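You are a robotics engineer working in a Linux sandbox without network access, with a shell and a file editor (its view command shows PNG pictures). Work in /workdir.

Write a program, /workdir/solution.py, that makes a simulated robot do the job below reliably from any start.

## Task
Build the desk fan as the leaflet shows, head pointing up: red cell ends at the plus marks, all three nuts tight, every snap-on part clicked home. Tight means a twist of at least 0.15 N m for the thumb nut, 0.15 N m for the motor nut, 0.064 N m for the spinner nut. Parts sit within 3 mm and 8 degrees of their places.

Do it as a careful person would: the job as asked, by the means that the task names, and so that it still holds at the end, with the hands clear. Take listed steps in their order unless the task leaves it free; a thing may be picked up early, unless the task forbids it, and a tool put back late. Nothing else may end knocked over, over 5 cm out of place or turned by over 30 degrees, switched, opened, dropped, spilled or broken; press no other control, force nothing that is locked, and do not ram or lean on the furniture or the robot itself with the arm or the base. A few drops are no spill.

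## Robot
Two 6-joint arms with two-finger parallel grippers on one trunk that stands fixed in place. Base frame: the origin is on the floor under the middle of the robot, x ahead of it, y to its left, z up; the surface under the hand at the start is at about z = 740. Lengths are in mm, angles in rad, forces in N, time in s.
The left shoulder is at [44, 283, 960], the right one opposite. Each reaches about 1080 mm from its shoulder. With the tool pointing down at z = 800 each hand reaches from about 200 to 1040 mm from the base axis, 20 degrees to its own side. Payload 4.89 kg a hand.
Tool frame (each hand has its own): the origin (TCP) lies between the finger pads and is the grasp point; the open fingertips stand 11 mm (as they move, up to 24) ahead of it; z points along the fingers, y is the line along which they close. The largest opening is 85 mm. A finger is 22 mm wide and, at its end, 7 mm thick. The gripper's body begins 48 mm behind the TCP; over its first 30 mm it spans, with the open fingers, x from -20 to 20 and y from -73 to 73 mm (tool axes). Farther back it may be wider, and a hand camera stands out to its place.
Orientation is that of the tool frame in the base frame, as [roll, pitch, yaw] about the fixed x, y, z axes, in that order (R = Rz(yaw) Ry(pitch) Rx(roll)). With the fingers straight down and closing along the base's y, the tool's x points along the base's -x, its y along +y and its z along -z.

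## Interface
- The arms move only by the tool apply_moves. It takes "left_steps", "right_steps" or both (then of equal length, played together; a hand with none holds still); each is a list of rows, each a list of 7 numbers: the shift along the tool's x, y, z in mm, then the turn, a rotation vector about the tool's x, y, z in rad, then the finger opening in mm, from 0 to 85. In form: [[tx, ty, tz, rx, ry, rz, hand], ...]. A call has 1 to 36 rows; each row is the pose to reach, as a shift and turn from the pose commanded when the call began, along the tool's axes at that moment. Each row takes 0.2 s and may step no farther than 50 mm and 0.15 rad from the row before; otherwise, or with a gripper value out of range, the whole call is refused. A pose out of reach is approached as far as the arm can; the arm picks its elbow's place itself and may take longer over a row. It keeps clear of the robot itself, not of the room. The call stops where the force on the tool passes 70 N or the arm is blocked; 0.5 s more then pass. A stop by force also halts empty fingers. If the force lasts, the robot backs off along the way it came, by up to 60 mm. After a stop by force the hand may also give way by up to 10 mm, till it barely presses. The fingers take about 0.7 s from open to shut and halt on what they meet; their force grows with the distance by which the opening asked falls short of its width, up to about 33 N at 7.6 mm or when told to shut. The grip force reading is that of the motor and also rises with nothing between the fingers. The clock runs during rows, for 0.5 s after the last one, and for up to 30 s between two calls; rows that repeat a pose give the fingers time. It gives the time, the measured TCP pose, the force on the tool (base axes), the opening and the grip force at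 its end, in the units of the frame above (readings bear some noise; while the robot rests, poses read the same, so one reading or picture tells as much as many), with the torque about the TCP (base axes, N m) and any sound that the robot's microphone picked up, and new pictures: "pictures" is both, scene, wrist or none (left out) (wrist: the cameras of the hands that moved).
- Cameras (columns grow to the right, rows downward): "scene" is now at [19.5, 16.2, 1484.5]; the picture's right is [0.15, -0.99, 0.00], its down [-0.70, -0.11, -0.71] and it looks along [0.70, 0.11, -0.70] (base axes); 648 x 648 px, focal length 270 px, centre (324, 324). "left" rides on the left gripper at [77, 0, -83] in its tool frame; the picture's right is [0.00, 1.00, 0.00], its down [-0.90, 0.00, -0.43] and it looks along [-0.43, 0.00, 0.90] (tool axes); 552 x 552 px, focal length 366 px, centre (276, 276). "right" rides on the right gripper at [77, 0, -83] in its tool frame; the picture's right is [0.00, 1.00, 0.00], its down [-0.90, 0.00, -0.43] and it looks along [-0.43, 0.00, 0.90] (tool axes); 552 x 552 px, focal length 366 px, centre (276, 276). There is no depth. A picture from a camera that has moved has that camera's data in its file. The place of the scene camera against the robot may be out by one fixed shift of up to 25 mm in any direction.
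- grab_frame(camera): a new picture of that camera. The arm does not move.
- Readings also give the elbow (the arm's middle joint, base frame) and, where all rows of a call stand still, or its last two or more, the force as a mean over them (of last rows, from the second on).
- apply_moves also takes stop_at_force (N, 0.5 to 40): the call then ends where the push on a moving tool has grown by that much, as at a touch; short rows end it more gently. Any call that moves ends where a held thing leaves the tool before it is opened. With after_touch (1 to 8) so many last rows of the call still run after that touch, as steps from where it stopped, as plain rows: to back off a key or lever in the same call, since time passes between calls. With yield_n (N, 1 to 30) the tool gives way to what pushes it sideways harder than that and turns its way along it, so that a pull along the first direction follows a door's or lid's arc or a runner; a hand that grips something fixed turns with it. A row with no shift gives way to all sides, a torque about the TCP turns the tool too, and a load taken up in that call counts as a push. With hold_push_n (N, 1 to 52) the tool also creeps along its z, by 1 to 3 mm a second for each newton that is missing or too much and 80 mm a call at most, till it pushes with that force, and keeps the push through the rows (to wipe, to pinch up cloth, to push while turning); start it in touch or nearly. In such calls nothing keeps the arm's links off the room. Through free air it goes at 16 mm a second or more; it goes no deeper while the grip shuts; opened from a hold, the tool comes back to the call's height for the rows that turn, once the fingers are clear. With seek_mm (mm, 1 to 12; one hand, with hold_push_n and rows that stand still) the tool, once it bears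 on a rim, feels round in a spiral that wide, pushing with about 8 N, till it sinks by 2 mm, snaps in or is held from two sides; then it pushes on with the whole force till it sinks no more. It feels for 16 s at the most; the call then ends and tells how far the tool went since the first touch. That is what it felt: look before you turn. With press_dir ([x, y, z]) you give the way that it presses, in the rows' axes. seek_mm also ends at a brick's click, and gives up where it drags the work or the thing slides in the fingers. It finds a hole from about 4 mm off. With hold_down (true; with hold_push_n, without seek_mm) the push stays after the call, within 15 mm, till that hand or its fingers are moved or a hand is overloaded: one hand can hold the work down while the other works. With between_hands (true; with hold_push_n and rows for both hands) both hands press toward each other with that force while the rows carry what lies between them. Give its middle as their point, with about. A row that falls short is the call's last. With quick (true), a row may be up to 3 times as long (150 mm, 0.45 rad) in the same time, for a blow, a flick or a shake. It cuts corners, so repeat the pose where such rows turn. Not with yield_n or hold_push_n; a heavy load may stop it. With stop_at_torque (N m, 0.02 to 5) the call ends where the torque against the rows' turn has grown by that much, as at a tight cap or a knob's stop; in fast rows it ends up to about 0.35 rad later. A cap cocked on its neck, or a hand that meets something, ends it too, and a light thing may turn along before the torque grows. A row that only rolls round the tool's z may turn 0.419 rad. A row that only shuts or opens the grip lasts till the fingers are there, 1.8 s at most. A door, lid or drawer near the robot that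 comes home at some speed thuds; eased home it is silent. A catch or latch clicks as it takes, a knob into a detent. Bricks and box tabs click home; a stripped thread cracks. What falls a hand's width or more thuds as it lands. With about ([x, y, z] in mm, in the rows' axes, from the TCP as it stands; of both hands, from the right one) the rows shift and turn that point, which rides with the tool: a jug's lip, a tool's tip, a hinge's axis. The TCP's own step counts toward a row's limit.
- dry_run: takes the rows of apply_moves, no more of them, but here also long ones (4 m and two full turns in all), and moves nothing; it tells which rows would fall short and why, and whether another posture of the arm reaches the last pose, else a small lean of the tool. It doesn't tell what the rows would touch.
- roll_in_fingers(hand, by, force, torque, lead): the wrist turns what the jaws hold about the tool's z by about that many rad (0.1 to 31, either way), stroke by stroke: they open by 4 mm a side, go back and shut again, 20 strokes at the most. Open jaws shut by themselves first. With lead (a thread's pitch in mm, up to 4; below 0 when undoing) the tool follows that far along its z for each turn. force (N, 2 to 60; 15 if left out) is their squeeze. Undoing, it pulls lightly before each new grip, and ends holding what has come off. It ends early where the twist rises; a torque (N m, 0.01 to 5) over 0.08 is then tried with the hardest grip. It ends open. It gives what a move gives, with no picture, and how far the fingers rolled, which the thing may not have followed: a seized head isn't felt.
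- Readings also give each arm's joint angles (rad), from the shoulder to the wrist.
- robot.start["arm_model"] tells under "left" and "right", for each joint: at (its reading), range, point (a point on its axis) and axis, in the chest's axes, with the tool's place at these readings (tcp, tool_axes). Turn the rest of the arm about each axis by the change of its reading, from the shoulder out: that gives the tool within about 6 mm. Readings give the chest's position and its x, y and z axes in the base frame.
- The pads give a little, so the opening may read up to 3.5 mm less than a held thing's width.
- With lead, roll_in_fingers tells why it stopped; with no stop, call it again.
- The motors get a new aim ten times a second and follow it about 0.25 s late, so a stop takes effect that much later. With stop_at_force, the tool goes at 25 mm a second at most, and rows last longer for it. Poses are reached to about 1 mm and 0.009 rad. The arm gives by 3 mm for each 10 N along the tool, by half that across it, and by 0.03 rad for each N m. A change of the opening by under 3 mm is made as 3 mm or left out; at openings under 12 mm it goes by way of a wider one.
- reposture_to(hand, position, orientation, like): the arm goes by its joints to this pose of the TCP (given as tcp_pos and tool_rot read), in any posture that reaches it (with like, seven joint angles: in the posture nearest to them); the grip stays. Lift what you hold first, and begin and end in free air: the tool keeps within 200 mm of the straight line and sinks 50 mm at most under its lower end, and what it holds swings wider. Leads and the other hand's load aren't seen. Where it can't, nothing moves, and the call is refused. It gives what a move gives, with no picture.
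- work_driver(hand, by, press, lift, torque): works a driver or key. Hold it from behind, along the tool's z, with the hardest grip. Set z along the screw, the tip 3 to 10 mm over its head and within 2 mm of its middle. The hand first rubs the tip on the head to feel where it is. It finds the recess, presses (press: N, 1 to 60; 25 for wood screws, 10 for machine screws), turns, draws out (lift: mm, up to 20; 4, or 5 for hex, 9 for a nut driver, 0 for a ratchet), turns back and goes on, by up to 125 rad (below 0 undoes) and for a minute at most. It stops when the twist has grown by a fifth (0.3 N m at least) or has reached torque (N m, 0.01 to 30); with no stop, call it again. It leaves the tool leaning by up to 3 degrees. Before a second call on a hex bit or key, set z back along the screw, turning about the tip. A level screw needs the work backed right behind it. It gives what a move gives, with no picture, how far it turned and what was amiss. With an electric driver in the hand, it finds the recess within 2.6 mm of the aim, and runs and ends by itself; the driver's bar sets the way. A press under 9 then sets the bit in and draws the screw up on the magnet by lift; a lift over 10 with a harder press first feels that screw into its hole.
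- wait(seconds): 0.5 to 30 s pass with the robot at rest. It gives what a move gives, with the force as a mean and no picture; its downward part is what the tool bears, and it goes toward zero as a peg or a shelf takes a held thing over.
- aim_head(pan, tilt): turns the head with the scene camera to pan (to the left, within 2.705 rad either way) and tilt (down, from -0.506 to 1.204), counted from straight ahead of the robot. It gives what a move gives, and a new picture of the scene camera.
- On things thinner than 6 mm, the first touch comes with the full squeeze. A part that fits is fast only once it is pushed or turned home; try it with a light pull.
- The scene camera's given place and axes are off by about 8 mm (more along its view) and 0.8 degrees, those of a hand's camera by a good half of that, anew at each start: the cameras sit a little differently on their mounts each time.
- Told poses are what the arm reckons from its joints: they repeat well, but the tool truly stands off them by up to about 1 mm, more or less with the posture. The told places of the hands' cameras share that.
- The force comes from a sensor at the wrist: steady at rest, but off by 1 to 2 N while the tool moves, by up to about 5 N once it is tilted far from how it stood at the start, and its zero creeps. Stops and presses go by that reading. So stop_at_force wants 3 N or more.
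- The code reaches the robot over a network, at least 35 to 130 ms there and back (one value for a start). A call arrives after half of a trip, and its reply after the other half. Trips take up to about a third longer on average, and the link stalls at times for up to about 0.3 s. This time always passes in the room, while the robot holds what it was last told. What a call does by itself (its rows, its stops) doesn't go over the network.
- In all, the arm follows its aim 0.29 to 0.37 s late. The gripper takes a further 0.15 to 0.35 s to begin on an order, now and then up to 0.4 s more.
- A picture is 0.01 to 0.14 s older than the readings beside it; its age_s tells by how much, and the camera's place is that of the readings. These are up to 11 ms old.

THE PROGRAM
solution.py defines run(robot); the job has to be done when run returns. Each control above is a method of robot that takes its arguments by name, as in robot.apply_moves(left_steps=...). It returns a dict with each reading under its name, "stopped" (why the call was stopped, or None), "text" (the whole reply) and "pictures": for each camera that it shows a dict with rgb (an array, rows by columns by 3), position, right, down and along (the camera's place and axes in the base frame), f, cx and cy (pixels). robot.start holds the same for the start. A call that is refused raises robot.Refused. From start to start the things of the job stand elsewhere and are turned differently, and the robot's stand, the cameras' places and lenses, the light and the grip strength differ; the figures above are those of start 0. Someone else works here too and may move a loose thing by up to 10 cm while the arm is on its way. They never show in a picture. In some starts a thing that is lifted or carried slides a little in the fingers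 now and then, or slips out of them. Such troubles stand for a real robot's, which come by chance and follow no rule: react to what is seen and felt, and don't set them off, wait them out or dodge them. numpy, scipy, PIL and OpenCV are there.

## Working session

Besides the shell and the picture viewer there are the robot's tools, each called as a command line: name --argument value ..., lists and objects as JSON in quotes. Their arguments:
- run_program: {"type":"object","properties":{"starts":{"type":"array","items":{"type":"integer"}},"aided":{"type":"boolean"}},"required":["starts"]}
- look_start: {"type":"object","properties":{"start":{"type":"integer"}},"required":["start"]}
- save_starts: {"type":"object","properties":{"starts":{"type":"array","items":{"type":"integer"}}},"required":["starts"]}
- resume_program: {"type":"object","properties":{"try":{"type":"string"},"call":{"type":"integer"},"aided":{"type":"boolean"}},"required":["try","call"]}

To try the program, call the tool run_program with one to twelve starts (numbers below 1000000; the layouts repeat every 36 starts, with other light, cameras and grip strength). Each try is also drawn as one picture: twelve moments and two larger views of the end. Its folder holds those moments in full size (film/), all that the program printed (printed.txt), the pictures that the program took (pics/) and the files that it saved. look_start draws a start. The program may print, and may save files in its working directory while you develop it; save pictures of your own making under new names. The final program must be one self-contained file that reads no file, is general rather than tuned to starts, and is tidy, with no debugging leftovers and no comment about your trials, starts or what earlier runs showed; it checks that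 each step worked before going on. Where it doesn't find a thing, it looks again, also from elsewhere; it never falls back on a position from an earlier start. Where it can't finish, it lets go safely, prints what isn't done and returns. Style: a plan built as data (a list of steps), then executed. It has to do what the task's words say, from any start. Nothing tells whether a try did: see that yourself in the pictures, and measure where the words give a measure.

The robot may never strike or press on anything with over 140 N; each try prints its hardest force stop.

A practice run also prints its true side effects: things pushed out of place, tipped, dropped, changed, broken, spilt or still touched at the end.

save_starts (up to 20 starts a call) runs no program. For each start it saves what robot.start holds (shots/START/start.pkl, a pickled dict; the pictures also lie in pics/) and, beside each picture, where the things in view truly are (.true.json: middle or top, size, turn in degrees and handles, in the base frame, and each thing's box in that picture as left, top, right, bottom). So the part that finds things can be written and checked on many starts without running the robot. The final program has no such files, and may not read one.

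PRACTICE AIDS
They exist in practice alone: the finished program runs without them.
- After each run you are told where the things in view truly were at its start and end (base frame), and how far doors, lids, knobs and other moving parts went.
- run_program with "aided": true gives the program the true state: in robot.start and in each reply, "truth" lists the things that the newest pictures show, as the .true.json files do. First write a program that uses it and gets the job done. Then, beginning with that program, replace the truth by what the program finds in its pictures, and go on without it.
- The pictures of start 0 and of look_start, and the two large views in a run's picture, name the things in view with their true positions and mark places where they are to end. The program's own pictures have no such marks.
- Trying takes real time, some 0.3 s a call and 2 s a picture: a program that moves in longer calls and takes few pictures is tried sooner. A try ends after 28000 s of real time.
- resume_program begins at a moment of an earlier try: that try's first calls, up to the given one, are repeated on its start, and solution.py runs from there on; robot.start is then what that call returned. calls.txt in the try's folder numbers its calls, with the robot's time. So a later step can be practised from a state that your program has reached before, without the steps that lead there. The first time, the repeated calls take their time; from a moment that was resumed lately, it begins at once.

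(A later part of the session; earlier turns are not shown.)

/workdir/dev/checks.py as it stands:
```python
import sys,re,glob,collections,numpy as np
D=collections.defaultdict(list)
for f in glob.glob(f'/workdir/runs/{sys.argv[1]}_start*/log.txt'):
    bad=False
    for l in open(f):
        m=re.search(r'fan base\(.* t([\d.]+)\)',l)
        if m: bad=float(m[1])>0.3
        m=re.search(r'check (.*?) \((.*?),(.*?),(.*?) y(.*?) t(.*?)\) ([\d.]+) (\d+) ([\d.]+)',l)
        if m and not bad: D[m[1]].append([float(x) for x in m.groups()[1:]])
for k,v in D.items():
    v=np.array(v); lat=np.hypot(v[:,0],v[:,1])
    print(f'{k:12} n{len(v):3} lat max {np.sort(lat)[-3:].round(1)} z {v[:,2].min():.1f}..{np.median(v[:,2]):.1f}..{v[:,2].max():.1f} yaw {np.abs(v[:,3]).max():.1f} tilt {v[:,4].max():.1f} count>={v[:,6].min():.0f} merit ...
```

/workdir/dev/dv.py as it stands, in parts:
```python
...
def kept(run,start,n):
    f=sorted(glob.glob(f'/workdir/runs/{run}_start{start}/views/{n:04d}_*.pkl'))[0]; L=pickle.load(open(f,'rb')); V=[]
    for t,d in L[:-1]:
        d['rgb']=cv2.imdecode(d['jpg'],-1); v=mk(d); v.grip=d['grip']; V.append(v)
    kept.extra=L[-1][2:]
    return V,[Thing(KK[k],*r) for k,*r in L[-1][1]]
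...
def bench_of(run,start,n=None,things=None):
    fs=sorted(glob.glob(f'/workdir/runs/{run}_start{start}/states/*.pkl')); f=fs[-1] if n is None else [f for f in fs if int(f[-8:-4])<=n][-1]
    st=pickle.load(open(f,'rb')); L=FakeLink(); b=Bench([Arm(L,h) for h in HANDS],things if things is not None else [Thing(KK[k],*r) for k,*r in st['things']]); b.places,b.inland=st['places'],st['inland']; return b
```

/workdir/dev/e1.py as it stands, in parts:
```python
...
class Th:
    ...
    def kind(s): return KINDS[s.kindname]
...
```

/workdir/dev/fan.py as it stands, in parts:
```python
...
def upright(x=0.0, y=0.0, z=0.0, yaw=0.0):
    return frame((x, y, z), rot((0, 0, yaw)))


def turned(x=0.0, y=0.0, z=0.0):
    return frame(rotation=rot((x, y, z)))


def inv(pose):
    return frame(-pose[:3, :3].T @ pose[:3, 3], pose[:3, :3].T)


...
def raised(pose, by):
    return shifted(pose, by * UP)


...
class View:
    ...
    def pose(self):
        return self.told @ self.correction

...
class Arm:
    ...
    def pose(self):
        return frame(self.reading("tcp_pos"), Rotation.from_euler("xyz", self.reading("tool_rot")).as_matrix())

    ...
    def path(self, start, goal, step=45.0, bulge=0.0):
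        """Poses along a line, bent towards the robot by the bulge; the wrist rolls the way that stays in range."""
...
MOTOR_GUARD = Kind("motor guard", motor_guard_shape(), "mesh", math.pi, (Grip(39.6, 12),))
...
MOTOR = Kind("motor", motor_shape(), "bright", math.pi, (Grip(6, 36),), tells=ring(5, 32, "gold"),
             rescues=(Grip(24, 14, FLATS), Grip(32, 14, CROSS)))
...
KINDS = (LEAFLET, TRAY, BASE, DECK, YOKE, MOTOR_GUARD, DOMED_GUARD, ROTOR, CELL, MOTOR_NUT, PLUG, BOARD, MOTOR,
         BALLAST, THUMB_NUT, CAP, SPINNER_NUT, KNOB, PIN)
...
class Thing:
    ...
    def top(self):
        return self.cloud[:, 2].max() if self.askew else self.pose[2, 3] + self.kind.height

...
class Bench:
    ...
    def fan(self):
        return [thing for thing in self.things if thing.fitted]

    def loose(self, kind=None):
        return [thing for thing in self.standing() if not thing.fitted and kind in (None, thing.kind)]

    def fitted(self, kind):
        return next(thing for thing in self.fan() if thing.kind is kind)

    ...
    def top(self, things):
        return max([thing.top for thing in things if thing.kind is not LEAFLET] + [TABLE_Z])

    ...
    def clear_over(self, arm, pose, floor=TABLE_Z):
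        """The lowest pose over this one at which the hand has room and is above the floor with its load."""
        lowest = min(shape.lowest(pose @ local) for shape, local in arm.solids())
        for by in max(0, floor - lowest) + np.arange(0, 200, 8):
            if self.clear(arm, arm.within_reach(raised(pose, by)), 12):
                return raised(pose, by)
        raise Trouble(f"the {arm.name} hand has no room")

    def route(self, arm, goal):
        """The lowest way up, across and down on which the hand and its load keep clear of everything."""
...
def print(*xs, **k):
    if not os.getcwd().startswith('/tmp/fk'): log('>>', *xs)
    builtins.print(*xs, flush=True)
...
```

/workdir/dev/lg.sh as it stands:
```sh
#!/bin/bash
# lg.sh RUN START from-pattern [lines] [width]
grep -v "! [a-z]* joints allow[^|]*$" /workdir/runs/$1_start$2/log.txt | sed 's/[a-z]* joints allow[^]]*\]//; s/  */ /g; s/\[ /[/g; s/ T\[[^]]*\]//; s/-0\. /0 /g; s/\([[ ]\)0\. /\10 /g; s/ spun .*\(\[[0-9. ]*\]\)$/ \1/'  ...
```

```bash
cd /workdir/dev; cat > /tmp/r1.py <<'E'
import sys; sys.path.insert(0,'/workdir/dev')
from dv import *
for s,n in ((50,469),(37,475)):
    V,T=kept('017',s,n); truth,(pose,grip)=kept.extra
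    b=bench_of('017',s,n,T); arm=b.arms[1 if s==50 else 0]
    m=[t for t in T if t.kind is MOTOR][0]; arm.load,arm.grip,arm.width,arm.asked=m,grip,5.7,0
    p=raised(pose,40); b.arms[0].link.reply.update({arm.name+'_tcp_pos':p[:3,3],arm.name+'_tool_rot':Rotation.from_matrix(p[:3,:3]).as_euler('xyz'),arm.name+'_gripper_width':5.7})
    g=b.fitted(MOTOR_GUARD); place=g.pose@upright(0,0,3.5)
    print([(t.kind.name,round(t.top)) for t in b.fan()], b.top(b.loose()))
    for yaw in (0,math.pi):
        goal=place@turned(z=yaw)@inv(grip)
        try:
            hi=b.clear_over(arm,raised(goal,30),b.top(b.loose()+b.fan())+10)
            print(s,[ (r@grip)[:3,3].round().tolist() for r in b.route(arm,hi)])
        except Trouble as e: print(e)
print([(k.name,round(k.height-k.grips[0].tips)) for k in KINDS if k.grips])
E
python3 /tmp/r1.py; sed -n '/^def motor_shape/,/^def /p;/^def motor_guard_shape/,/^def /p' ../src/b_shapes.py
```

```text
[('deck', 783), ('yoke', 864), ('motor guard', 873), ('base', 800), ('pivot cap', 872), ('pivot cap', 872), ('speed knob', 788), ('thumb nut', 807), ('cell', 765), ('ballast', 767), ('speed board', 783), ('cell', 765)] 777.6094922466982
50 [[915.0, -13.0, 810.0], [915.0, -13.0, 840.0], [915.0, -13.0, 870.0], [915.0, -13.0, 899.0], [915.0, -13.0, 899.0], [905.0, -13.0, 899.0], [895.0, -13.0, 899.0], [886.0, -13.0, 899.0], [876.0, -13.0, 899.0], [867.0, -12.0, 899.0], [858.0, -12.0, 899.0], [848.0, -11.0, 899.0], [839.0, -10.0, 899.0], [830.0, -8.0, 899.0], [821.0, -7.0, 900.0], [811.0, -5.0, 899.0], [802.0, -3.0, 899.0], [792.0, -0.0, 899.0], [782.0, 2.0, 899.0], [772.0, 5.0, 899.0], [762.0, 7.0, 899.0], [752.0, 10.0, 899.0], [741.0, 13.0, 899.0], [730.0, 16.0, 899.0], [719.0, 18.0, 899.0], [719.0, 18.0, 899.0], [724.0, 21.0, 883.0]]
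50 [[915.0, -13.0, 810.0], [915.0, -13.0, 840.0], [915.0, -13.0, 870.0], [915.0, -13.0, 899.0], [915.0, -13.0, 899.0], [879.0, -5.0, 899.0], [843.0, 4.0, 899.0], [807.0, 12.0, 899.0], [771.0, 21.0, 899.0], [735.0, 29.0, 899.0], [735.0, 29.0, 899.0], [735.0, 29.0, 883.0]]
[('yoke', 864), ('deck', 782), ('motor guard', 873), ('base', 801), ('pivot cap', 872), ('thumb nut', 806), ('pivot cap', 872), ('speed board', 783), ('speed knob', 788), ('ballast', 766), ('cell', 764), ('cell', 764)] 777.8535994482997
37 [[648.0, -167.0, 810.0], [648.0, -167.0, 840.0], [648.0, -167.0, 870.0], [648.0, -167.0, 899.0], [648.0, -167.0, 899.0], [647.0, -123.0, 899.0], [646.0, -79.0, 899.0], [645.0, -35.0, 899.0], [644.0, 9.0, 899.0], [643.0, 53.0, 899.0], [642.0, 97.0, 899.0], [641.0, 141.0, 899.0], [640.0, 185.0, 899.0], [640.0, 185.0, 899.0], [640.0, 185.0, 883.0]]
37 [[648.0, -167.0, 810.0], [648.0, -167.0, 840.0], [648.0, -167.0, 870.0], [648.0, -167.0, 899.0], [648.0, -167.0, 899.0], [648.0, -154.0, 899.0], [647.0, -141.0, 899.0], [647.0, -128.0, 899.0], [647.0, -115.0, 899.0], [646.0, -102.0, 899.0], [646.0, -89.0, 899.0], [646.0, -76.0, 899.0], [646.0, -63.0, 899.0], [645.0, -50.0, 899.0], [645.0, -37.0, 899.0], [645.0, -24.0, 899.0], [644.0, -10.0, 899.0], [644.0, 3.0, 899.0], [644.0, 16.0, 899.0], [644.0, 29.0, 899.0], [643.0, 42.0, 899.0], [643.0, 55.0, 899.0], [643.0, 68.0, 899.0], [642.0, 81.0, 899.0], [642.0, 94.0, 899.0], [642.0, 107.0, 899.0], [642.0, 120.0, 899.0], [641.0, 133.0, 899.0], [641.0, 146.0, 899.0], [641.0, 159.0, 899.0], [640.0, 172.0, 899.0], [640.0, 185.0, 899.0], [640.0, 185.0, 899.0], [640.0, 185.0, 883.0]]
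[('deck', 8), ('yoke', 81), ('motor guard', 46), ('domed guard', 7), ('rotor', 7), ('cell', 11), ('motor nut', 12), ('hub plug', 8), ('speed board', 18), ('motor', 32), ('ballast', 11), ('thumb nut', 9), ('pivot cap', 8), ('spinner nut', 8), ('speed knob', 11), ('push pin', 9)]
def motor_guard_shape():
    s = Shape().tube(72.2, 75.1, 32.4, 58).tube(17, 19.8, 0, 24.2).tube(0, 27, 0, 3)
    s.circle(75.15, 58, n=90).circle(72.2, 32.4, n=60).circle(19.85, 24.2, n=32).circle(17.75, 24.2, n=32)
    s.circle(27, 3.1, n=32)
    for r0, r1, z0, z1 in ((27, 42, 0, 7), (42, 55, 6, 15), (55, 66, 14, 24), (66, 73, 23, 32)):
        s.tube(r0, r1, z0, z1)
    for g in SIDES:
        lug(s, g, 50, 58)
        s.box(g * 74, g * 93.3, -10.1, 10.1, 37.5, 48.2).line((g * 93.3, -10, 48.2), (g * 93.3, 10, 48.2), 6)
        for e in SIDES:
            s.line((g * 78, e * 10.1, 48.2), (g * 93, e * 10.1, 48.2), 5)
    return s


def cap_shape():
def motor_shape():
    """Its flats face along y."""
    half, x = math.asin(12 / 16), math.sqrt(16 ** 2 - 12 ** 2)
    s = Shape().box(-x, x, -12, 12, 0, 29.8).box(-13.8, 13.8, -8, 8, 0, 29.8).box(-15.5, 15.5, -4, 4, 0, 29.8)
    s.tube(0, 5, 0, 33.6).tube(0, 3, 0, 67.8).circle(5, 33.6, n=16).outline(3, 37, 66, n=12).circle(2.2, 67.8, n=10)
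    for g, middle in zip(SIDES, (0, math.pi)):
        for z, n in ((29.8, 10), (4.7, 8), (0, 4)):
            s.circle(16, z, n=n, span=(middle - half, middle + half)).line((-x, g * 12.05, z), (x, g * 12.05, z), n)
        for e in SIDES:
            s.line((e * x, g * 12.05, 4.7), (e * x, g * 12.05, 29.8), 6)
    return s


def motor_nut_shape():
```

```bash
cd /workdir; dev/lg.sh 017 50 "== yoke @" 75 190; for s in 48 49 50 51 52 53 54 36 37 38 39; do echo -n "$s: "; grep " fan base" runs/017_start$s/log.txt | sed 's/.*fan base(\([^)]*\)).*/\1/' | awk '{printf "%s ", $2}' | sed 's/y//g' | awk '{for(i=1;i<=NF;i++) printf "%.0f ", $i; print ""}'; done
```

```text
== yoke @219 t=458 cpu=64 mem=282 08:30
 [219] take left yoke(788.4,230.2,739.1 y95.9 t0.1) cost 4.2 taking 1.0 lean 0 w 29.6
 [228] gripped 30.00 off [-0.38 0 0.8 ] open 1.00 F[-0.3 -0.6 0.7]
 [229] grip yoke [-0.56 0.34 -0.06] r[-0.1 -0.2 0 ] s0.81/101 TRUE[-0.3 -0.5 -1.1] t0/0 y0
 [233] load yoke [-0.31 -0.16 -0.53] r[0 0 0.1] s0.96/81 | wide [-0.31 -0.16 -0.53] r[0 0 0.1] s0.96/81 TRUE[-0.9 -1.2 -1.6] t0/0 y0
 [233] seat base(735.3,30.0,739.1 y-91.1 t0.0) [-0.03 -0.08 0.02] r[0 0 -0.] s1.00/1
 [235] touch [0.01 0.11 0.57] F[-0.2 -0.2 1.2]
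 [243] fan base(735.3,30.0,739.1 y-91.1 t0.0) [0.23 0.3 0.14] r[0 0 0.] s0.78/792 [1.57 1.56]
 [243] check yoke (0.7,-0.4,0.3 y0.1 t0.3) 0.80 562 0.78 TRUE[-1.9 -1. 0.7] z823 t0
== thumb nut @243 t=519 cpu=68 mem=282 08:31
 [250] fan base(735.6,30.3,739.2 y-91.0 t0.0) [-1.26 -0.91 0.36] r[0 0 -0.1] s0.61/1361 [1.23 1.3 ]
 [250] take right thumb nut(623.2,5.6,739.5 y-0.0 t0.0) cost 2.6 taking 0.9 lean 0 w 29.6
 [259] gripped 29.60 off [-0.27 0 0.55] open 0.95 F[-0.2 0.3 0.4]
 [260] grip thumb nut [-0.37 0.35 -0.11] r[0.1 0.1 0 ] s0.52/77 TRUE[0.9 0.2 0 ] t1/1 y-23
 [264] load thumb nut [-0.37 -0.54 0.2 ] r[0 0.2 0 ] s0.78/65 | wide [-0.37 -0.54 0.2 ] r[0 0.2 0 ] s0.78/65 TRUE[0 -0.4 0 ] t1/0 y-23
 [264] seat base(734.3,29.3,739.6 y-91.1 t0.0) [0.04 0.08 0.26] r[0 0 0.] s0.60/322
 [266] touch [-0.34 0.21 7.29] F[-0.9 0 0.4]
 [268] stroke 0 -2.65 [0.06 0.51 6.29] F[-1.5 2.4 5.4]
 [274] stroke 1 -2.65 [0.56 0.31 2.69] F[-1.4 1.1 3.7]
 [280] stroke 2 -2.65 [1.16 0.71 -0.61] F[0.4 2.9 5.1]
 [286] stroke 3 -2.65 [1.26 0.11 -3.51] F[-0.3 -0.1 5.4]
 [292] stroke 4 -2.65 [1.06 -0.29 -4.11] F[-1.1 0.2 5. ]
 [298] stroke 5 -2.65 [1.46 -0.29 -3.51] F[-2. -1. 3.7]
 [304] stroke 6 -2.66 [1.26 0.11 -3.41] F[-0.9 0.6 5.3]
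 [310] ! stopped in row 18 (right hand): the torque grew by the amount asked; the commanded pose is now the measured one
 [310] stroke 7 0.33 [1.66 0.21 -3.11] F[0.3 1. 1.1]
 [330] twists [0.0, 0.06, 0.09, 0.15, 0.09, 0.11, 0.14, 0.16, 0.17, 0.17, 0.2, 0.23, 0.28] zero 0.02 F[-4.9 -3. 17.1]
 [339] fan base(734.4,29.4,739.8 y-91.1 t0.0) [2.19 0.17 0.02] r[0 0 -0.7] s0.44/1272 [0.82 1.24]
 [339] check thumb nut (-0.1,0.3,-0.4 y-4.8 t1.7) 0.70 314 0.65 TRUE[-0.7 -0.2 0.5] z798 t0
== motor guard @339 t=754 cpu=71 mem=282 08:38
 [346] fan base(736.6,28.8,739.9 y-93.7 t0.0) [1.25 0.74 -0.18] r[0 0 0.1] s0.67/1576 [1.37 1.39]
 [346] take left motor guard(605.1,-174.3,739.7 y-175.8 t0.0) cost 2.3 taking 0.9 lean 0 w 39.6
 [355] gripped 40.00 off [0.17 0 0.34] open 0.95 F[0.2 -0.2 0.5]
 [356] grip motor guard [-0.12 0.73 0.03] r[-0.1 0.2 0 ] s0.82/102 TRUE[1. -1.4 -1.4] t0/0 y-0
 [360] load motor guard [0.03 0.1 -0.07] r[-0.1 0 0. ] s0.27/98 | wide [-0.24 0.13 3.54] r[-0.1 0.2 4.9] s0.46/95 TRUE[1.7 -0.5 0.6] t0/0 y-4
 [360] seat base(737.9,29.5,739.7 y-93.6 t0.0) [0.1 -0.07 0.08] r[0 0 -0.] s0.65/26
 [362] touch [-0.12 0.03 11.44] F[0.2 0.3 0.5]
 [363] wiggle 0 [-0.02 0.03 11.44] F[-0.3 0.4 4.3]
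 [364] wiggle 0.80 [0.38 0.03 11.44] F[1.5 0.4 4. ]
 [365] wiggle 1.50 [0.88 -0.17 11.34] F[0.9 -0.2 4.1]
 [366] wiggle 2.30 [0.78 0.13 11.24] F[2.3 -0.2 4.2]
>> The motor guard does not go in yet.
 [370] load motor guard [-0.24 -0.41 1.65] r[0 -0.1 0 ] s0.79/98 | wide [-0.32 -0.46 1.73] r[0 -0.2 3.9] s0.84/95 TRUE[1.6 -0.5 0.8] t0/0 y-4
 [370] seat base(737.9,29.5,739.7 y-93.6 t0.0) [-0.08 0.02 0.03] r[0 0 -0.1] s0.34/25
 [372] touch [0.09 -0.46 9.69] F[0.1 -0.6 0.8]
 [373] wiggle 0 [0.19 -0.46 9.69] F[-0.4 -0.3 4.4]
 [374] wiggle 0.80 [0.49 -0.46 9.69] F[0.2 -1. 4.2]
 [375] wiggle 1.50 [1.19 -0.56 6.69] F[2.3 -0.5 3.3]
 [376] wiggle 2.30 [-0.71 -0.66 -0.21] F[-3.4 -1.1 3.2]
 [384] fan base(737.9,29.5,739.7 y-93.6 t0.0) [-1.69 -1.77 -0.04] r[0 0 -0.4] s0.23/189 [0.44 1.83]
 [384] check motor guard (-0.5,0.3,-0.6 y-0.0 t0.2) 0.90 938 0.62 TRUE[-2. -1. 1.9] z845 t0
== first pivot cap @384 t=852 cpu=74 mem=282 08:40
 [384] take left pivot cap(584.1,84.1,739.5 y39.5 t0.0) cost 4.7 taking 1.4 lean 0 w 41.2
 [393] gripped 41.20 off [0.58 0 0.36] open 1.45 F[0.1 -0.3 0.7]
 [394] grip pivot cap [-0.42 -0.05 -0.19] r[0 -0.1 0 ] s0.74/46 TRUE[2.4 0.2 -2. ] t1/0 y-0
 [398] load pivot cap [0.08 0.12 -0.25] r[0 -0.1 0.1] s0.28/45 | wide [0.17 0.03 1.68] r[0 -0.1 0.1] s0.79/45 TRUE[0.7 -1.2 -1.2] t1/0 y-0
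>> The pivot cap has slid in the fingers.
 [398] seat base(736.2,27.8,739.4 y-98.8 t0.0) [-0.01 0.25 -0.05] r[0 0 0.1] s0.78/207
 [400] touch [-0.13 -1.2 5.06] F[0 -0.7 1.1]
 [401] wiggle 0 [0.37 -0.4 0.86] F[-0.1 -2.6 0.3]
 [409] fan base(736.2,28.1,739.4 y-98.7 t0.0) [-0.25 0.93 -0.02] r[0 0 -0.2] s0.72/1020 [1.14 1.81]
 [409] check pivot cap (0.2,-0.3,1.6 y0.5 t0.9) 0.90 166 0.90 TRUE[-1. -0.5 1.4] z866 t0
== second pivot cap @409 t=900 cpu=76 mem=282 08:41
 [409] take left pivot cap(886.7,129.2,739.3 y9.5 t0.0) cost 4.7 taking 1.8 lean 0 w 41.2
 [418] gripped 41.20 off [-0.07 0 -0.32] open 1.80 F[0.3 -0.2 0.3]
 [419] grip pivot cap [0.06 0.1 -0.36] r[0 -0.1 0.2] s0.77/46 TRUE[1.6 -1. -1.9] t1/0 y0
 [423] load pivot cap [0.14 -0.17 1.11] r[0 -0.1 -0.2] s0.67/45 | wide [0.06 -0.15 1.21] r[0 -0.1 -0.2] s0.67/45 TRUE[0.4 -0.5 -1. ] t1/0 y0
 [423] seat base(735.9,29.0,739.4 y-100.1 t0.0) [-0.28 0 0.02] r[0 0 0.] s0.90/198
 [425] touch [-0.3 -0.44 0.3 ] F[-0.7 -0.8 0.5]
 [433] fan base(735.6,29.0,739.4 y-100.0 t0.0) [0.32 0.01 0.08] r[0 0 0.1] s0.90/1082 [1.82 1.82]
 [433] check pivot cap (-0.2,0.2,1.1 y0.5 t0.6) 0.88 163 0.88 TRUE[-1.4 -1.2 1.8] z866 t0
== pivot caps pushed home @433 t=948 cpu=78 mem=282 08:42
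 [433] check pivot cap (-0.1,-0.6,1.5 y1.2 t0.6) 0.91 167 0.91 TRUE[-1. -0.6 1.4] z866 t0
 [433] check pivot cap (-0.2,0.2,1.0 y0.4 t0.6) 0.89 165 0.89 TRUE[-1.4 -1.2 1.9] z866 t0
 [434] presser left (751.1,115.1,897.3 y80.8 t159.9) 59.69
48: -93 -93 -93 -93 -93 -92 -92 -92 -93 -93 -93 -93 -93 -95 -95 -95 -95 -95 -95 -95 -95 -95 -95 -95 -95 -96 -95 -96 -95 -96 -95 
49: -103 -103 -103 -103 -103 -103 -103 -103 -103 -103 -103 -103 -103 -103 -104 -104 -104 -104 -104 -104 -104 -105 -105 -105 -105 -105 -105 -105 -105 -105 -105 -105 -105 -105 
50: -90 -90 -90 -90 -91 -91 -91 -91 -91 -91 -94 -94 -99 -100 -100 -100 -100 -100 -100 -100 -100 -100 -100 -100 -100 -100 -100 -100 
51: -94 -94 -94 -94 -94 -94 -94 -94 -94 -96 -96 -95 -96 -95 -96 -96 -96 -96 -96 -96 -96 -96 -96 -96 -96 
52: -88 -88 -88 -88 -88 -88 -88 -88 -87 -87 -87 -87 -89 -89 -89 -89 -89 -89 -89 -89 -89 -86 -86 -86 -86 -86 -86 -86 -86 -86 -86 -86 
53: -97 -97 -97 -97 -96 -96 -96 -96 -96 -98 -98 -98 -98 -98 -98 -98 -98 -98 -98 -98 -98 -98 -98 -98 -98 
54: -90 -90 -90 -91 -91 -91 -91 -91 -91 -91 -91 -92 -92 -92 -92 -92 -92 -92 -92 -87 -87 -87 -87 -87 -87 -87 -87 -87 -87 
36: -91 -91 -91 -90 -90 -89 -89 -89 -89 -89 -91 -91 -91 -91 -91 -91 -91 -91 -91 -91 -91 -92 -92 -92 -92 -92 -92 -92 -92 
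37: -85 -85 -85 -86 -86 -86 -86 -86 -86 -86 -87 -87 -87 -87 -87 -87 -87 -87 -87 -84 -84 -83 -84 -84 -84 -84 -84 -84 -84 -84 -84 -84 
38: -91 -91 -91 -91 -91 -91 -91 -91 -91 -91 -91 -91 -93 -93 -93 -93 -93 -93 -93 -93 -93 -93 -93 -93 -93 -93 -93 -93 -93 -93 -93 -93 
39: -96 -96 -96 -96 -96 -96 -96 -96 -96 -96 -96 -96 -98 -98 -98 -98 -98 -98 -98 -98 -98 -98 -98 -98 -98 -98 -99 -99 -99 -99 -99 -98 
```

```bash
cd /workdir; python3 dev/checks.py 017; grep -h ">>" runs/017_start*/log.txt | sort | uniq -c | sort -rn
```

```text
ballast      n 11 lat max [0.7 0.7 0.7] z -0.8..-0.4..-0.0 yaw 0.5 tilt 0.7 count>=328 merit 0.65..0.77
cell         n 22 lat max [0.9 1.1 1.4] z -1.2..-0.4..1.3 yaw 1.2 tilt 1.6 count>=214 merit 0.53..0.60
speed board  n 11 lat max [0.2 0.2 0.3] z -0.7..-0.3..0.1 yaw 1.0 tilt 0.9 count>=324 merit 0.60..0.67
deck         n 11 lat max [0.2 0.3 0.4] z -0.4..0.1..0.4 yaw 0.5 tilt 0.2 count>=561 merit 0.54..0.60
speed knob   n 11 lat max [0.3 0.4 0.4] z -0.2..0.3..0.5 yaw 0.6 tilt 0.9 count>=329 merit 0.63..0.77
yoke         n 11 lat max [0.7 0.8 0.8] z -0.4..0.0..0.3 yaw 0.7 tilt 0.3 count>=547 merit 0.70..0.80
thumb nut    n 11 lat max [0.4 0.5 0.7] z -1.1..-0.3..-0.0 yaw 7.5 tilt 3.1 count>=310 merit 0.50..0.72
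motor guard  n 11 lat max [0.5 0.6 0.7] z -0.8..-0.6..-0.4 yaw 0.2 tilt 0.2 count>=910 merit 0.56..0.61
pivot cap    n 88 lat max [1.8 1.9 2.3] z -1.4..0.7..1.6 yaw 1.2 tilt 4.1 count>=81 merit 0.69..0.88
motor        n 11 lat max [0.4 0.5 0.6] z -0.1..0.1..0.6 yaw 1.1 tilt 0.4 count>=304 merit 0.71..0.75
motor nut    n 11 lat max [0.1 0.1 0.1] z 0.0..0.6..1.0 yaw 6.8 tilt 0.7 count>=329 merit 0.74..0.80
rotor        n 11 lat max [0.4 0.4 0.4] z -0.3..0.0..0.2 yaw 0.7 tilt 1.2 count>=484 merit 0.74..0.83
spinner nut  n 11 lat max [0.5 0.5 0.5] z -0.2..0.1..0.3 yaw 7.3 tilt 1.4 count>=218 merit 0.68..0.77
domed guard  n 11 lat max [1.  1.1 1.2] z -0.4..-0.3..-0.0 yaw 0.4 tilt 0.2 count>=801 merit 0.68..0.71
push pin     n 66 lat max [1.1 1.1 1.1] z -0.7..1.4..2.1 yaw 0.3 tilt 2.1 count>=90 merit 0.78..0.93
hub plug     n 11 lat max [0.2 0.3 0.3] z 0.3..0.6..0.9 yaw 0.3 tilt 0.8 count>=469 merit 0.70..0.77
     11 >> The fan is built.
      8 >> Trouble: the motor met something on its way down.
      4 >> The cell has slid in the fingers.
      2 >> motor: the motor met something on its way down.
      2 >> The speed board has slid in the fingers.
      2 >> The pivot cap has slid in the fingers.
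      1 >> thumb nut: the thumb nut slipped out of the fingers.
      1 >> speed board: the speed board is no longer as it was.
      1 >> speed board: the fingers did not close on the speed board.
      1 >> second cell: the cell slipped out of the fingers.
      1 >> rotor: the rotor slipped out of the fingers.
      1 >> motor nut: the motor nut is no longer as it was.
      1 >> motor nut: the fingers did not close on the motor nut.
      1 >> first push pin: the push pin slipped out of the fingers.
      1 >> first pivot cap: the pivot cap slipped out of the fingers.
      1 >> The pivot cap is fast, but does not look as it should.
      1 >> The motor guard has slid in the fingers.
      1 >> The motor guard does not go in yet.
```

```bash
cd /workdir; cat src/c_fit.py
```

```text
# --------------------------------------------------------------------------- fitting shapes to pictures

def ramp(value, zero, one):
    return np.clip((value - zero) / (one - zero), 0, 1)


class View:
    """One picture of a hand's camera, with the places of the camera and the tool."""

    def __init__(self, picture, tool, opening, correction, held=None):
        self.rgb, self.f = np.asarray(picture["rgb"], np.uint8), float(picture["f"])
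        self.centre = np.array([picture["cx"], picture["cy"]], float) - 0.5
        axes = np.array([picture["right"], picture["down"], picture["along"]], float).T
        self.told = frame(picture["position"], Rotation.from_matrix(axes).as_matrix())
        self.tool, self.opening, self.correction = tool, opening, correction
        self.riders = [(finger_shape(opening), np.eye(4))] + ([held] if held else [])
        self.cache = {}

    @property
    def pose(self):
        return self.told @ self.correction

    @property
    def eye(self):
        return self.pose[:3, 3]

    def from_tool(self, riders=1):
        """The same picture, placed in the tool frame."""
        view = copy.copy(self)
        view.told, view.tool, view.riders = inv(self.tool) @ self.told, np.eye(4), self.riders[:riders]
        return view

    def project(self, points):
        q = apply(inv(self.pose), points)
        return self.centre + self.f * q[..., :2] / np.maximum(q[..., 2:], 1.0)

    def cells(self, q, step=1):
        """The rows and columns of points in the camera's frame, in a map of every so many pixels."""
        pixels = np.rint(self.centre + self.f * q[..., :2] / q[..., 2:]).astype(int)
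        pixels = np.clip(pixels, 0, np.array(self.rgb.shape[1::-1]) - 1) // step
        return pixels[..., 1], pixels[..., 0]

    def shows(self, points, blockers=(), border=6):
        """Which points lie in the picture and not behind the fingers, their load or a blocker."""
        pixels = self.project(points)
        seen = (pixels > border).all(1) & (pixels < np.array(self.rgb.shape[1::-1]) - 1 - border).all(1)
        for shape, pose, grow in [(s, self.tool @ p, 1.2) for s, p in self.riders] + [(*b, -0.2) for b in blockers]:
            back = inv(pose)
            seen[seen] = ~shape.hides(apply(back, points[seen]), apply(back, self.eye), grow)
        return seen

    def cached(self, name, make):
        if name not in self.cache:
            self.cache[name] = make()
        return self.cache[name]

    @property
    def smooth(self):
        """The picture with its dark tones lifted and its grain smoothed, in hundredths of a grey level."""
        def make():
            lifted = (25500 * ((np.arange(256) + 12) / 267) ** 0.75).astype(np.uint16)
            return cv2.GaussianBlur(lifted[self.rgb], (0, 0), 0.7)
        return self.cached("smooth", make)

    @property
    def edge_maps(self):
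        """For eight directions, how clear an edge across that direction lies at or beside each pixel (0 to 255)."""
        def make():
            gx, gy = (cv2.Sobel(self.smooth, cv2.CV_32F, *d, scale=1 / 800) for d in ((1, 0), (0, 1)))
            xx, xy, yy = (cv2.blur((a * b).sum(2), (3, 3)) for a, b in ((gx, gx), (gx, gy), (gy, gy)))
            maps = []
            for a in np.arange(8) * math.pi / 8:
                power = np.sqrt(np.maximum((xx - yy) * math.cos(2 * a) + 2 * xy * math.sin(2 * a), 0))
                power = power * (power ** 2 / (xx + yy + 1e-3))
                maps.append(cv2.GaussianBlur(255 * power / (power + 6), (0, 0), 0.6).astype(np.uint8))
            return np.array(maps)
        return self.cached("edges", make)

    @property
    def colours(self):
        """How much every other pixel is of each colour (0 to 255), judged against the table's own."""
        def make():
            log = np.log(cv2.GaussianBlur(self.rgb, (0, 0), 0.9)[::2, ::2].astype(np.float32) + 8)
            u, v, light = log[..., 0] - log[..., 1], log[..., 2] - log[..., 1], log[..., 1]
            teal = (u + v < -0.25) & (u < -0.2) & (np.abs(v) < 0.2)
            table = [np.median(c[teal]) for c in (u, v, light)] if teal.mean() > 0.03 else (-0.39, -0.02, 4.9)
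            u, v, light = u - table[0], v - table[1], light - table[2]
            plain, tinted = ramp(np.abs(v), 0.14, 0.08), ramp(u, 0.14, 0.28)
            violet, bright = tinted * ramp(v, 0.06, 0.12), tinted * plain * ramp(light, -0.4, -0.15)
            maps = dict(table=ramp(u, 0.22, 0.12) * ramp(np.abs(v), 0.2, 0.12), violet=violet, bright=bright,
                        lilac=np.minimum(violet + 0.7 * bright * ramp(light, 0.25, 0.4), 1),
                        dark=tinted * plain * ramp(light, -0.15, -0.4), mesh=ramp(u, 0.03, 0.18) * plain,
                        green=ramp(u, 0.4, 0.25) * ramp(v, -0.12, -0.24), red=ramp(u, 0.55, 0.8),
                        gold=tinted * ramp(v, -0.1, -0.25), blue=ramp(u, 0.25, 0.1) * ramp(v, 0.15, 0.35),
                        dim=ramp(light, 0.0, -0.3))
            maps["laden"] = np.minimum(maps["dark"] + maps["green"] + maps["red"], 1)
            return {name: (255 * share).astype(np.uint8) for name, share in maps.items()}
        return self.cached("colours", make)

    @property
    def worth(self):
        """What every other pixel tells of the table: more where it looks down steeply, nothing behind a finger."""
        def make():
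            rows, columns = self.rgb.shape[:2]
            pixels = np.stack(np.meshgrid(np.arange(4, columns, 8), np.arange(4, rows, 8)), -1)
            rays = np.c_[(pixels.reshape(-1, 2) - self.centre) / self.f, np.ones(pixels.size // 2)]
            rays = rays / np.linalg.norm(rays, axis=1, keepdims=True) @ self.pose[:3, :3].T
            worth = (self.shows(self.eye + 250 * rays) * np.maximum(-rays[:, 2], 0) ** 3).reshape(pixels.shape[:2])
            worth[-5:] = 0
            worth = ndimage.minimum_filter(worth, 3, mode="nearest").astype(np.float32)
            return cv2.resize(worth, self.colours["table"].shape[::-1])
        return self.cached("worth", make)


def visible_edges(view, shape, pose, blockers):
    """The shape's edge points that the view shows, and the direction across each edge in the picture."""
    eye = apply(inv(pose), view.eye)
    points, tangents = shape.edges(eye)
    keep = ~shape.hides(points, eye, -0.25)
    keep[keep] = view.shows(apply(pose, points[keep]), blockers)
    points, tangents = points[keep], tangents[keep]
    along = view.project(apply(pose, points + 0.2 * tangents)) - view.project(apply(pose, points))
    length = np.linalg.norm(along, axis=1)
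    keep = length > 0.03
    return points[keep], tangents[keep], along[keep][:, ::-1] * [-1, 1] / length[keep, None]


def edge_offsets(view, pixels, normals, reach):
    """How far along each normal the nearest clear edge lies, in pixels, and a weight for it."""
    steps = np.arange(-reach - 1, reach + 1.01, 0.25)
    across = pixels[:, None] + steps[:, None] * normals[:, None]
    profile = 0
    for side in (-1, 0, 1):
        at = (across + side * normals[:, None, ::-1] * [1, -1]).astype(np.float32)
        profile = profile + cv2.remap(view.smooth, at[..., 0], at[..., 1], cv2.INTER_CUBIC) / 300
    slope, steps = np.linalg.norm(profile[:, 4:] - profile[:, :-4], axis=2), steps[2:-2]
    middle = slope[:, 1:-1]
    peak = (middle >= slope[:, :-2]) & (middle > slope[:, 2:]) & (middle > 4)
    merit = np.where(peak, np.sqrt(middle) * np.exp(-0.5 * (steps[1:-1] / (0.6 * reach)) ** 2), 0)
    row, k = np.arange(len(pixels)), merit.argmax(1) + 1
    a, b, c = slope[row, k - 1], slope[row, k], slope[row, k + 1]
    offset = steps[k] + 0.25 * np.clip(0.5 * (a - c) / np.minimum(a - 2 * b + c, -1e-6), -1, 1)
    return offset, np.where(merit.max(1) > 0, np.minimum(b / 20, 1), 0)


@dataclass
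class Match:
    """Points of a shape's edges, paired with the edges that a view shows."""
    view: View
    points: np.ndarray
    normals: np.ndarray
    pixels: np.ndarray
    weights: np.ndarray

    def linear(self, pose):
        """The misses in pixels, and how they change with a step of the thing and of the camera."""
        world, camera = apply(pose, self.points), self.view.pose
        q = apply(inv(camera), world)
        miss = ((self.view.project(world) - self.pixels) * self.normals).sum(1)
        pull = self.view.f / q[:, 2:] * np.c_[self.normals, -(self.normals * q[:, :2]).sum(1) / q[:, 2]]
        outer = pull @ camera[:3, :3].T
        return miss, np.c_[outer, np.cross(world - pose[:3, 3], outer)], -np.c_[pull, np.cross(q, pull)]


def match_edges(view, shape, pose, reach, blockers=()):
    points, _, normals = visible_edges(view, shape, pose, blockers)
    pixels = view.project(apply(pose, points))
    offset, weights = edge_offsets(view, pixels, normals, reach) if len(points) else (np.zeros(0), np.zeros(0))
    return Match(view, points, normals, pixels + offset[:, None] * normals, weights)


@dataclass
class Fit:
    pose: np.ndarray
    share: float        # of the edge points in sight, the share that lies on a clear edge
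    count: int          # edge points in sight
    spread: np.ndarray  # how uncertain each of the six steps is


def refine(shape, pose, views, leeway, blockers=(), reaches=(4, 3, 2, 1.5, 1.5), expected=None):
    """Draws the shape onto the edges in the views. leeway: how far it may be off, in mm and rad."""
    expected = pose if expected is None else expected
    stiffness = np.diag(1 / np.maximum(leeway, 1e-5) ** 2)
    for reach in reaches:
        matches = [match_edges(view, shape, pose, reach, blockers) for view in views]
        clear = np.concatenate([m.weights for m in matches])
        for _ in range(3):
            miss, slope, _ = (np.concatenate(part) for part in zip(*(m.linear(pose) for m in matches)))
            weight = clear / (1 + (miss / (0.25 * reach)) ** 2) * min(4, 200 / max(len(miss), 1))
            off = np.r_[pose[:3, 3] - expected[:3, 3], rotvec(pose[:3, :3] @ expected[:3, :3].T)]
            normal = slope.T @ (slope * weight[:, None]) + stiffness
            pose = nudged(pose, -np.linalg.solve(normal, slope.T @ (weight * miss) + stiffness @ off))
    share = float(np.mean((np.abs(miss) < 0.8) * np.minimum(2 * clear, 1))) if len(miss) else 0.0
    return Fit(pose, share, len(miss), np.sqrt(np.diag(np.linalg.inv(normal))))


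def share_at(shape, pose, views, blockers=()):
    return refine(shape, pose, views, np.zeros(6), blockers, (1.5,)).share


def traced(shape, pose, view, blockers):
    """The shape's clear edges just as this view shows them, so that what its model lacks can't mislead a later fit."""
    points, tangents, normals = visible_edges(view, shape, pose, blockers)
    offset, weights = edge_offsets(view, view.project(apply(pose, points)), normals, 2.5)
    seen = apply(inv(view.pose) @ pose, points)
    seen[:, :2] += offset[:, None] * normals * seen[:, 2:] / view.f
    return Shape().edge(apply(inv(pose) @ view.pose, seen)[weights > 0.3], tangents[weights > 0.3])


def edge_clarity(view, maps, to_camera, points, tangents):
    """For each pose in the camera's frame, how clear the maps' edges are along these points (0 to 1)."""
    turn = to_camera[:, :3, :3].transpose(0, 2, 1)
    q, t = points @ turn + to_camera[:, None, :3, 3], tangents @ turn
    along = t[..., :2] - q[..., :2] / q[..., 2:] * t[..., 2:]
    direction = np.rint(np.arctan2(along[..., 0], -along[..., 1]) * (8 / math.pi)).astype(int) % 8
    return maps[(direction, *view.cells(q))].mean(1) / 255


def edge_scores(shape, poses, views, blockers=(), seen_at=None):
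    """How well the shape's edges lie on the pictures' edges at each of these poses (0 to 1)."""
    total, count = np.zeros(len(poses)), 0
    for view in views:
        points, tangents, _ = visible_edges(view, shape, poses[len(poses) // 2] if seen_at is None else seen_at,
                                            blockers)
        thin = max(1, len(points) // 130)
        points, tangents = points[::thin].astype(np.float32), tangents[::thin].astype(np.float32)
        for first in range(0, len(poses) if len(points) else 0, 400):
            to_camera = (inv(view.pose) @ poses[first:first + 400]).astype(np.float32)
            total[first:first + 400] += len(points) * edge_clarity(view, view.edge_maps, to_camera, points, tangents)
        count += len(points)
    return total / max(count, 1)


def ladder(half, step):
    n = int(math.ceil(half / step))
    return np.arange(-n, n + 1) * step


def pose_grid(pose, xs=(0,), ys=(0,), zs=(0,), turns=((0, 0, 0),)):
    """The pose under every pairing of these shifts and turns, along the outer frame's axes."""
    shifts = np.stack(np.meshgrid(xs, ys, zs), -1).reshape(-1, 3)
    poses = np.repeat([nudged(pose, np.r_[0, 0, 0, t]) for t in turns], len(shifts), axis=0)
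    poses[:, :3, 3] += np.tile(shifts, (len(turns), 1))
    return poses


def about_z(angles):
    return [(0, 0, a) for a in angles]


def search(shape, poses, views, leeway, blockers=(), tries=3, expected=None):
    """Refines the few best and distinct poses of a grid and gives the best fit."""
    scores, fits = edge_scores(shape, poses, views, blockers, expected), []
    size = np.linalg.norm(shape.edges(1e3 * UP)[0], axis=1).max()
    for _ in range(tries):
        start = poses[scores.argmax()]
        fits.append(refine(shape, start, views, leeway, blockers, (3, 2, 1.5, 1.5)))
        apart = np.abs((poses - start)[:, :3] * [size, size, size, 1]).max((1, 2))
        scores = np.where(apart < 1.6, -1, scores)
        if scores.max() < 0:
            break
    return max(fits, key=lambda fit: fit.share)


def camera_from_pads(view):
    """A first correction of the camera's place, from where the finger pads appear."""
    own, shape = view.from_tool(riders=0), pad_shape(view.opening)
    shifts = pose_grid(np.eye(4), ladder(12, 0.7), ladder(12, 0.7), ladder(24, 1.0))
    shifts[:, :3, 3] = shifts[:, :3, 3] @ own.pose[:3, :3].T
    fit = search(shape, shifts, [own], [20, 20, 20, 0.015, 0.015, 0.015], tries=6)
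    return inv(own.told) @ inv(fit.pose) @ own.pose, fit.share


def camera_from_turns(views, shape, poses):
    """The camera's correction that lets one still thing, found at these poses, and the pads agree in all views."""
    correction, pose = views[0].correction, poses[0]
    pads = [view.from_tool(riders=0) for view in views]
    for reach in (1.5, 2, 1.5, 1.5):
        matches = [match_edges(v, shape, p, reach) for v, p in zip(views, poses)]
        pad_matches = [match_edges(v, pad_shape(v.opening), np.eye(4), 2) for v in pads]
        for softness in (5, 1, 0.4, 0.4):
            normal, pull = np.diag([0, 0, 0, 1e5, 1e5, 0, 0, 0, 0, 0, 0, 0]) + 1e-6 * np.eye(12), np.zeros(12)
            for m, moves, weight in [(m, 1, 1.0) for m in matches] + [(m, 0, 0.5) for m in pad_matches]:
                miss, thing, camera = m.linear(pose if moves else np.eye(4))
                slope, weight = np.c_[thing * moves, camera], weight * m.weights / (1 + (miss / softness) ** 2)
                normal, pull = normal + slope.T @ (slope * weight[:, None]), pull + slope.T @ (weight * miss)
            step = -np.linalg.solve(normal, pull)
            pose, correction = nudged(pose, step[:6]), correction @ frame(step[6:9], rot(step[9:]))
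            for view in views + pads:
                view.correction = correction
        poses = [pose] * len(views)
    return correction, refine(shape, pose, views, np.full(6, 1e-5), reaches=(1.5,))
```

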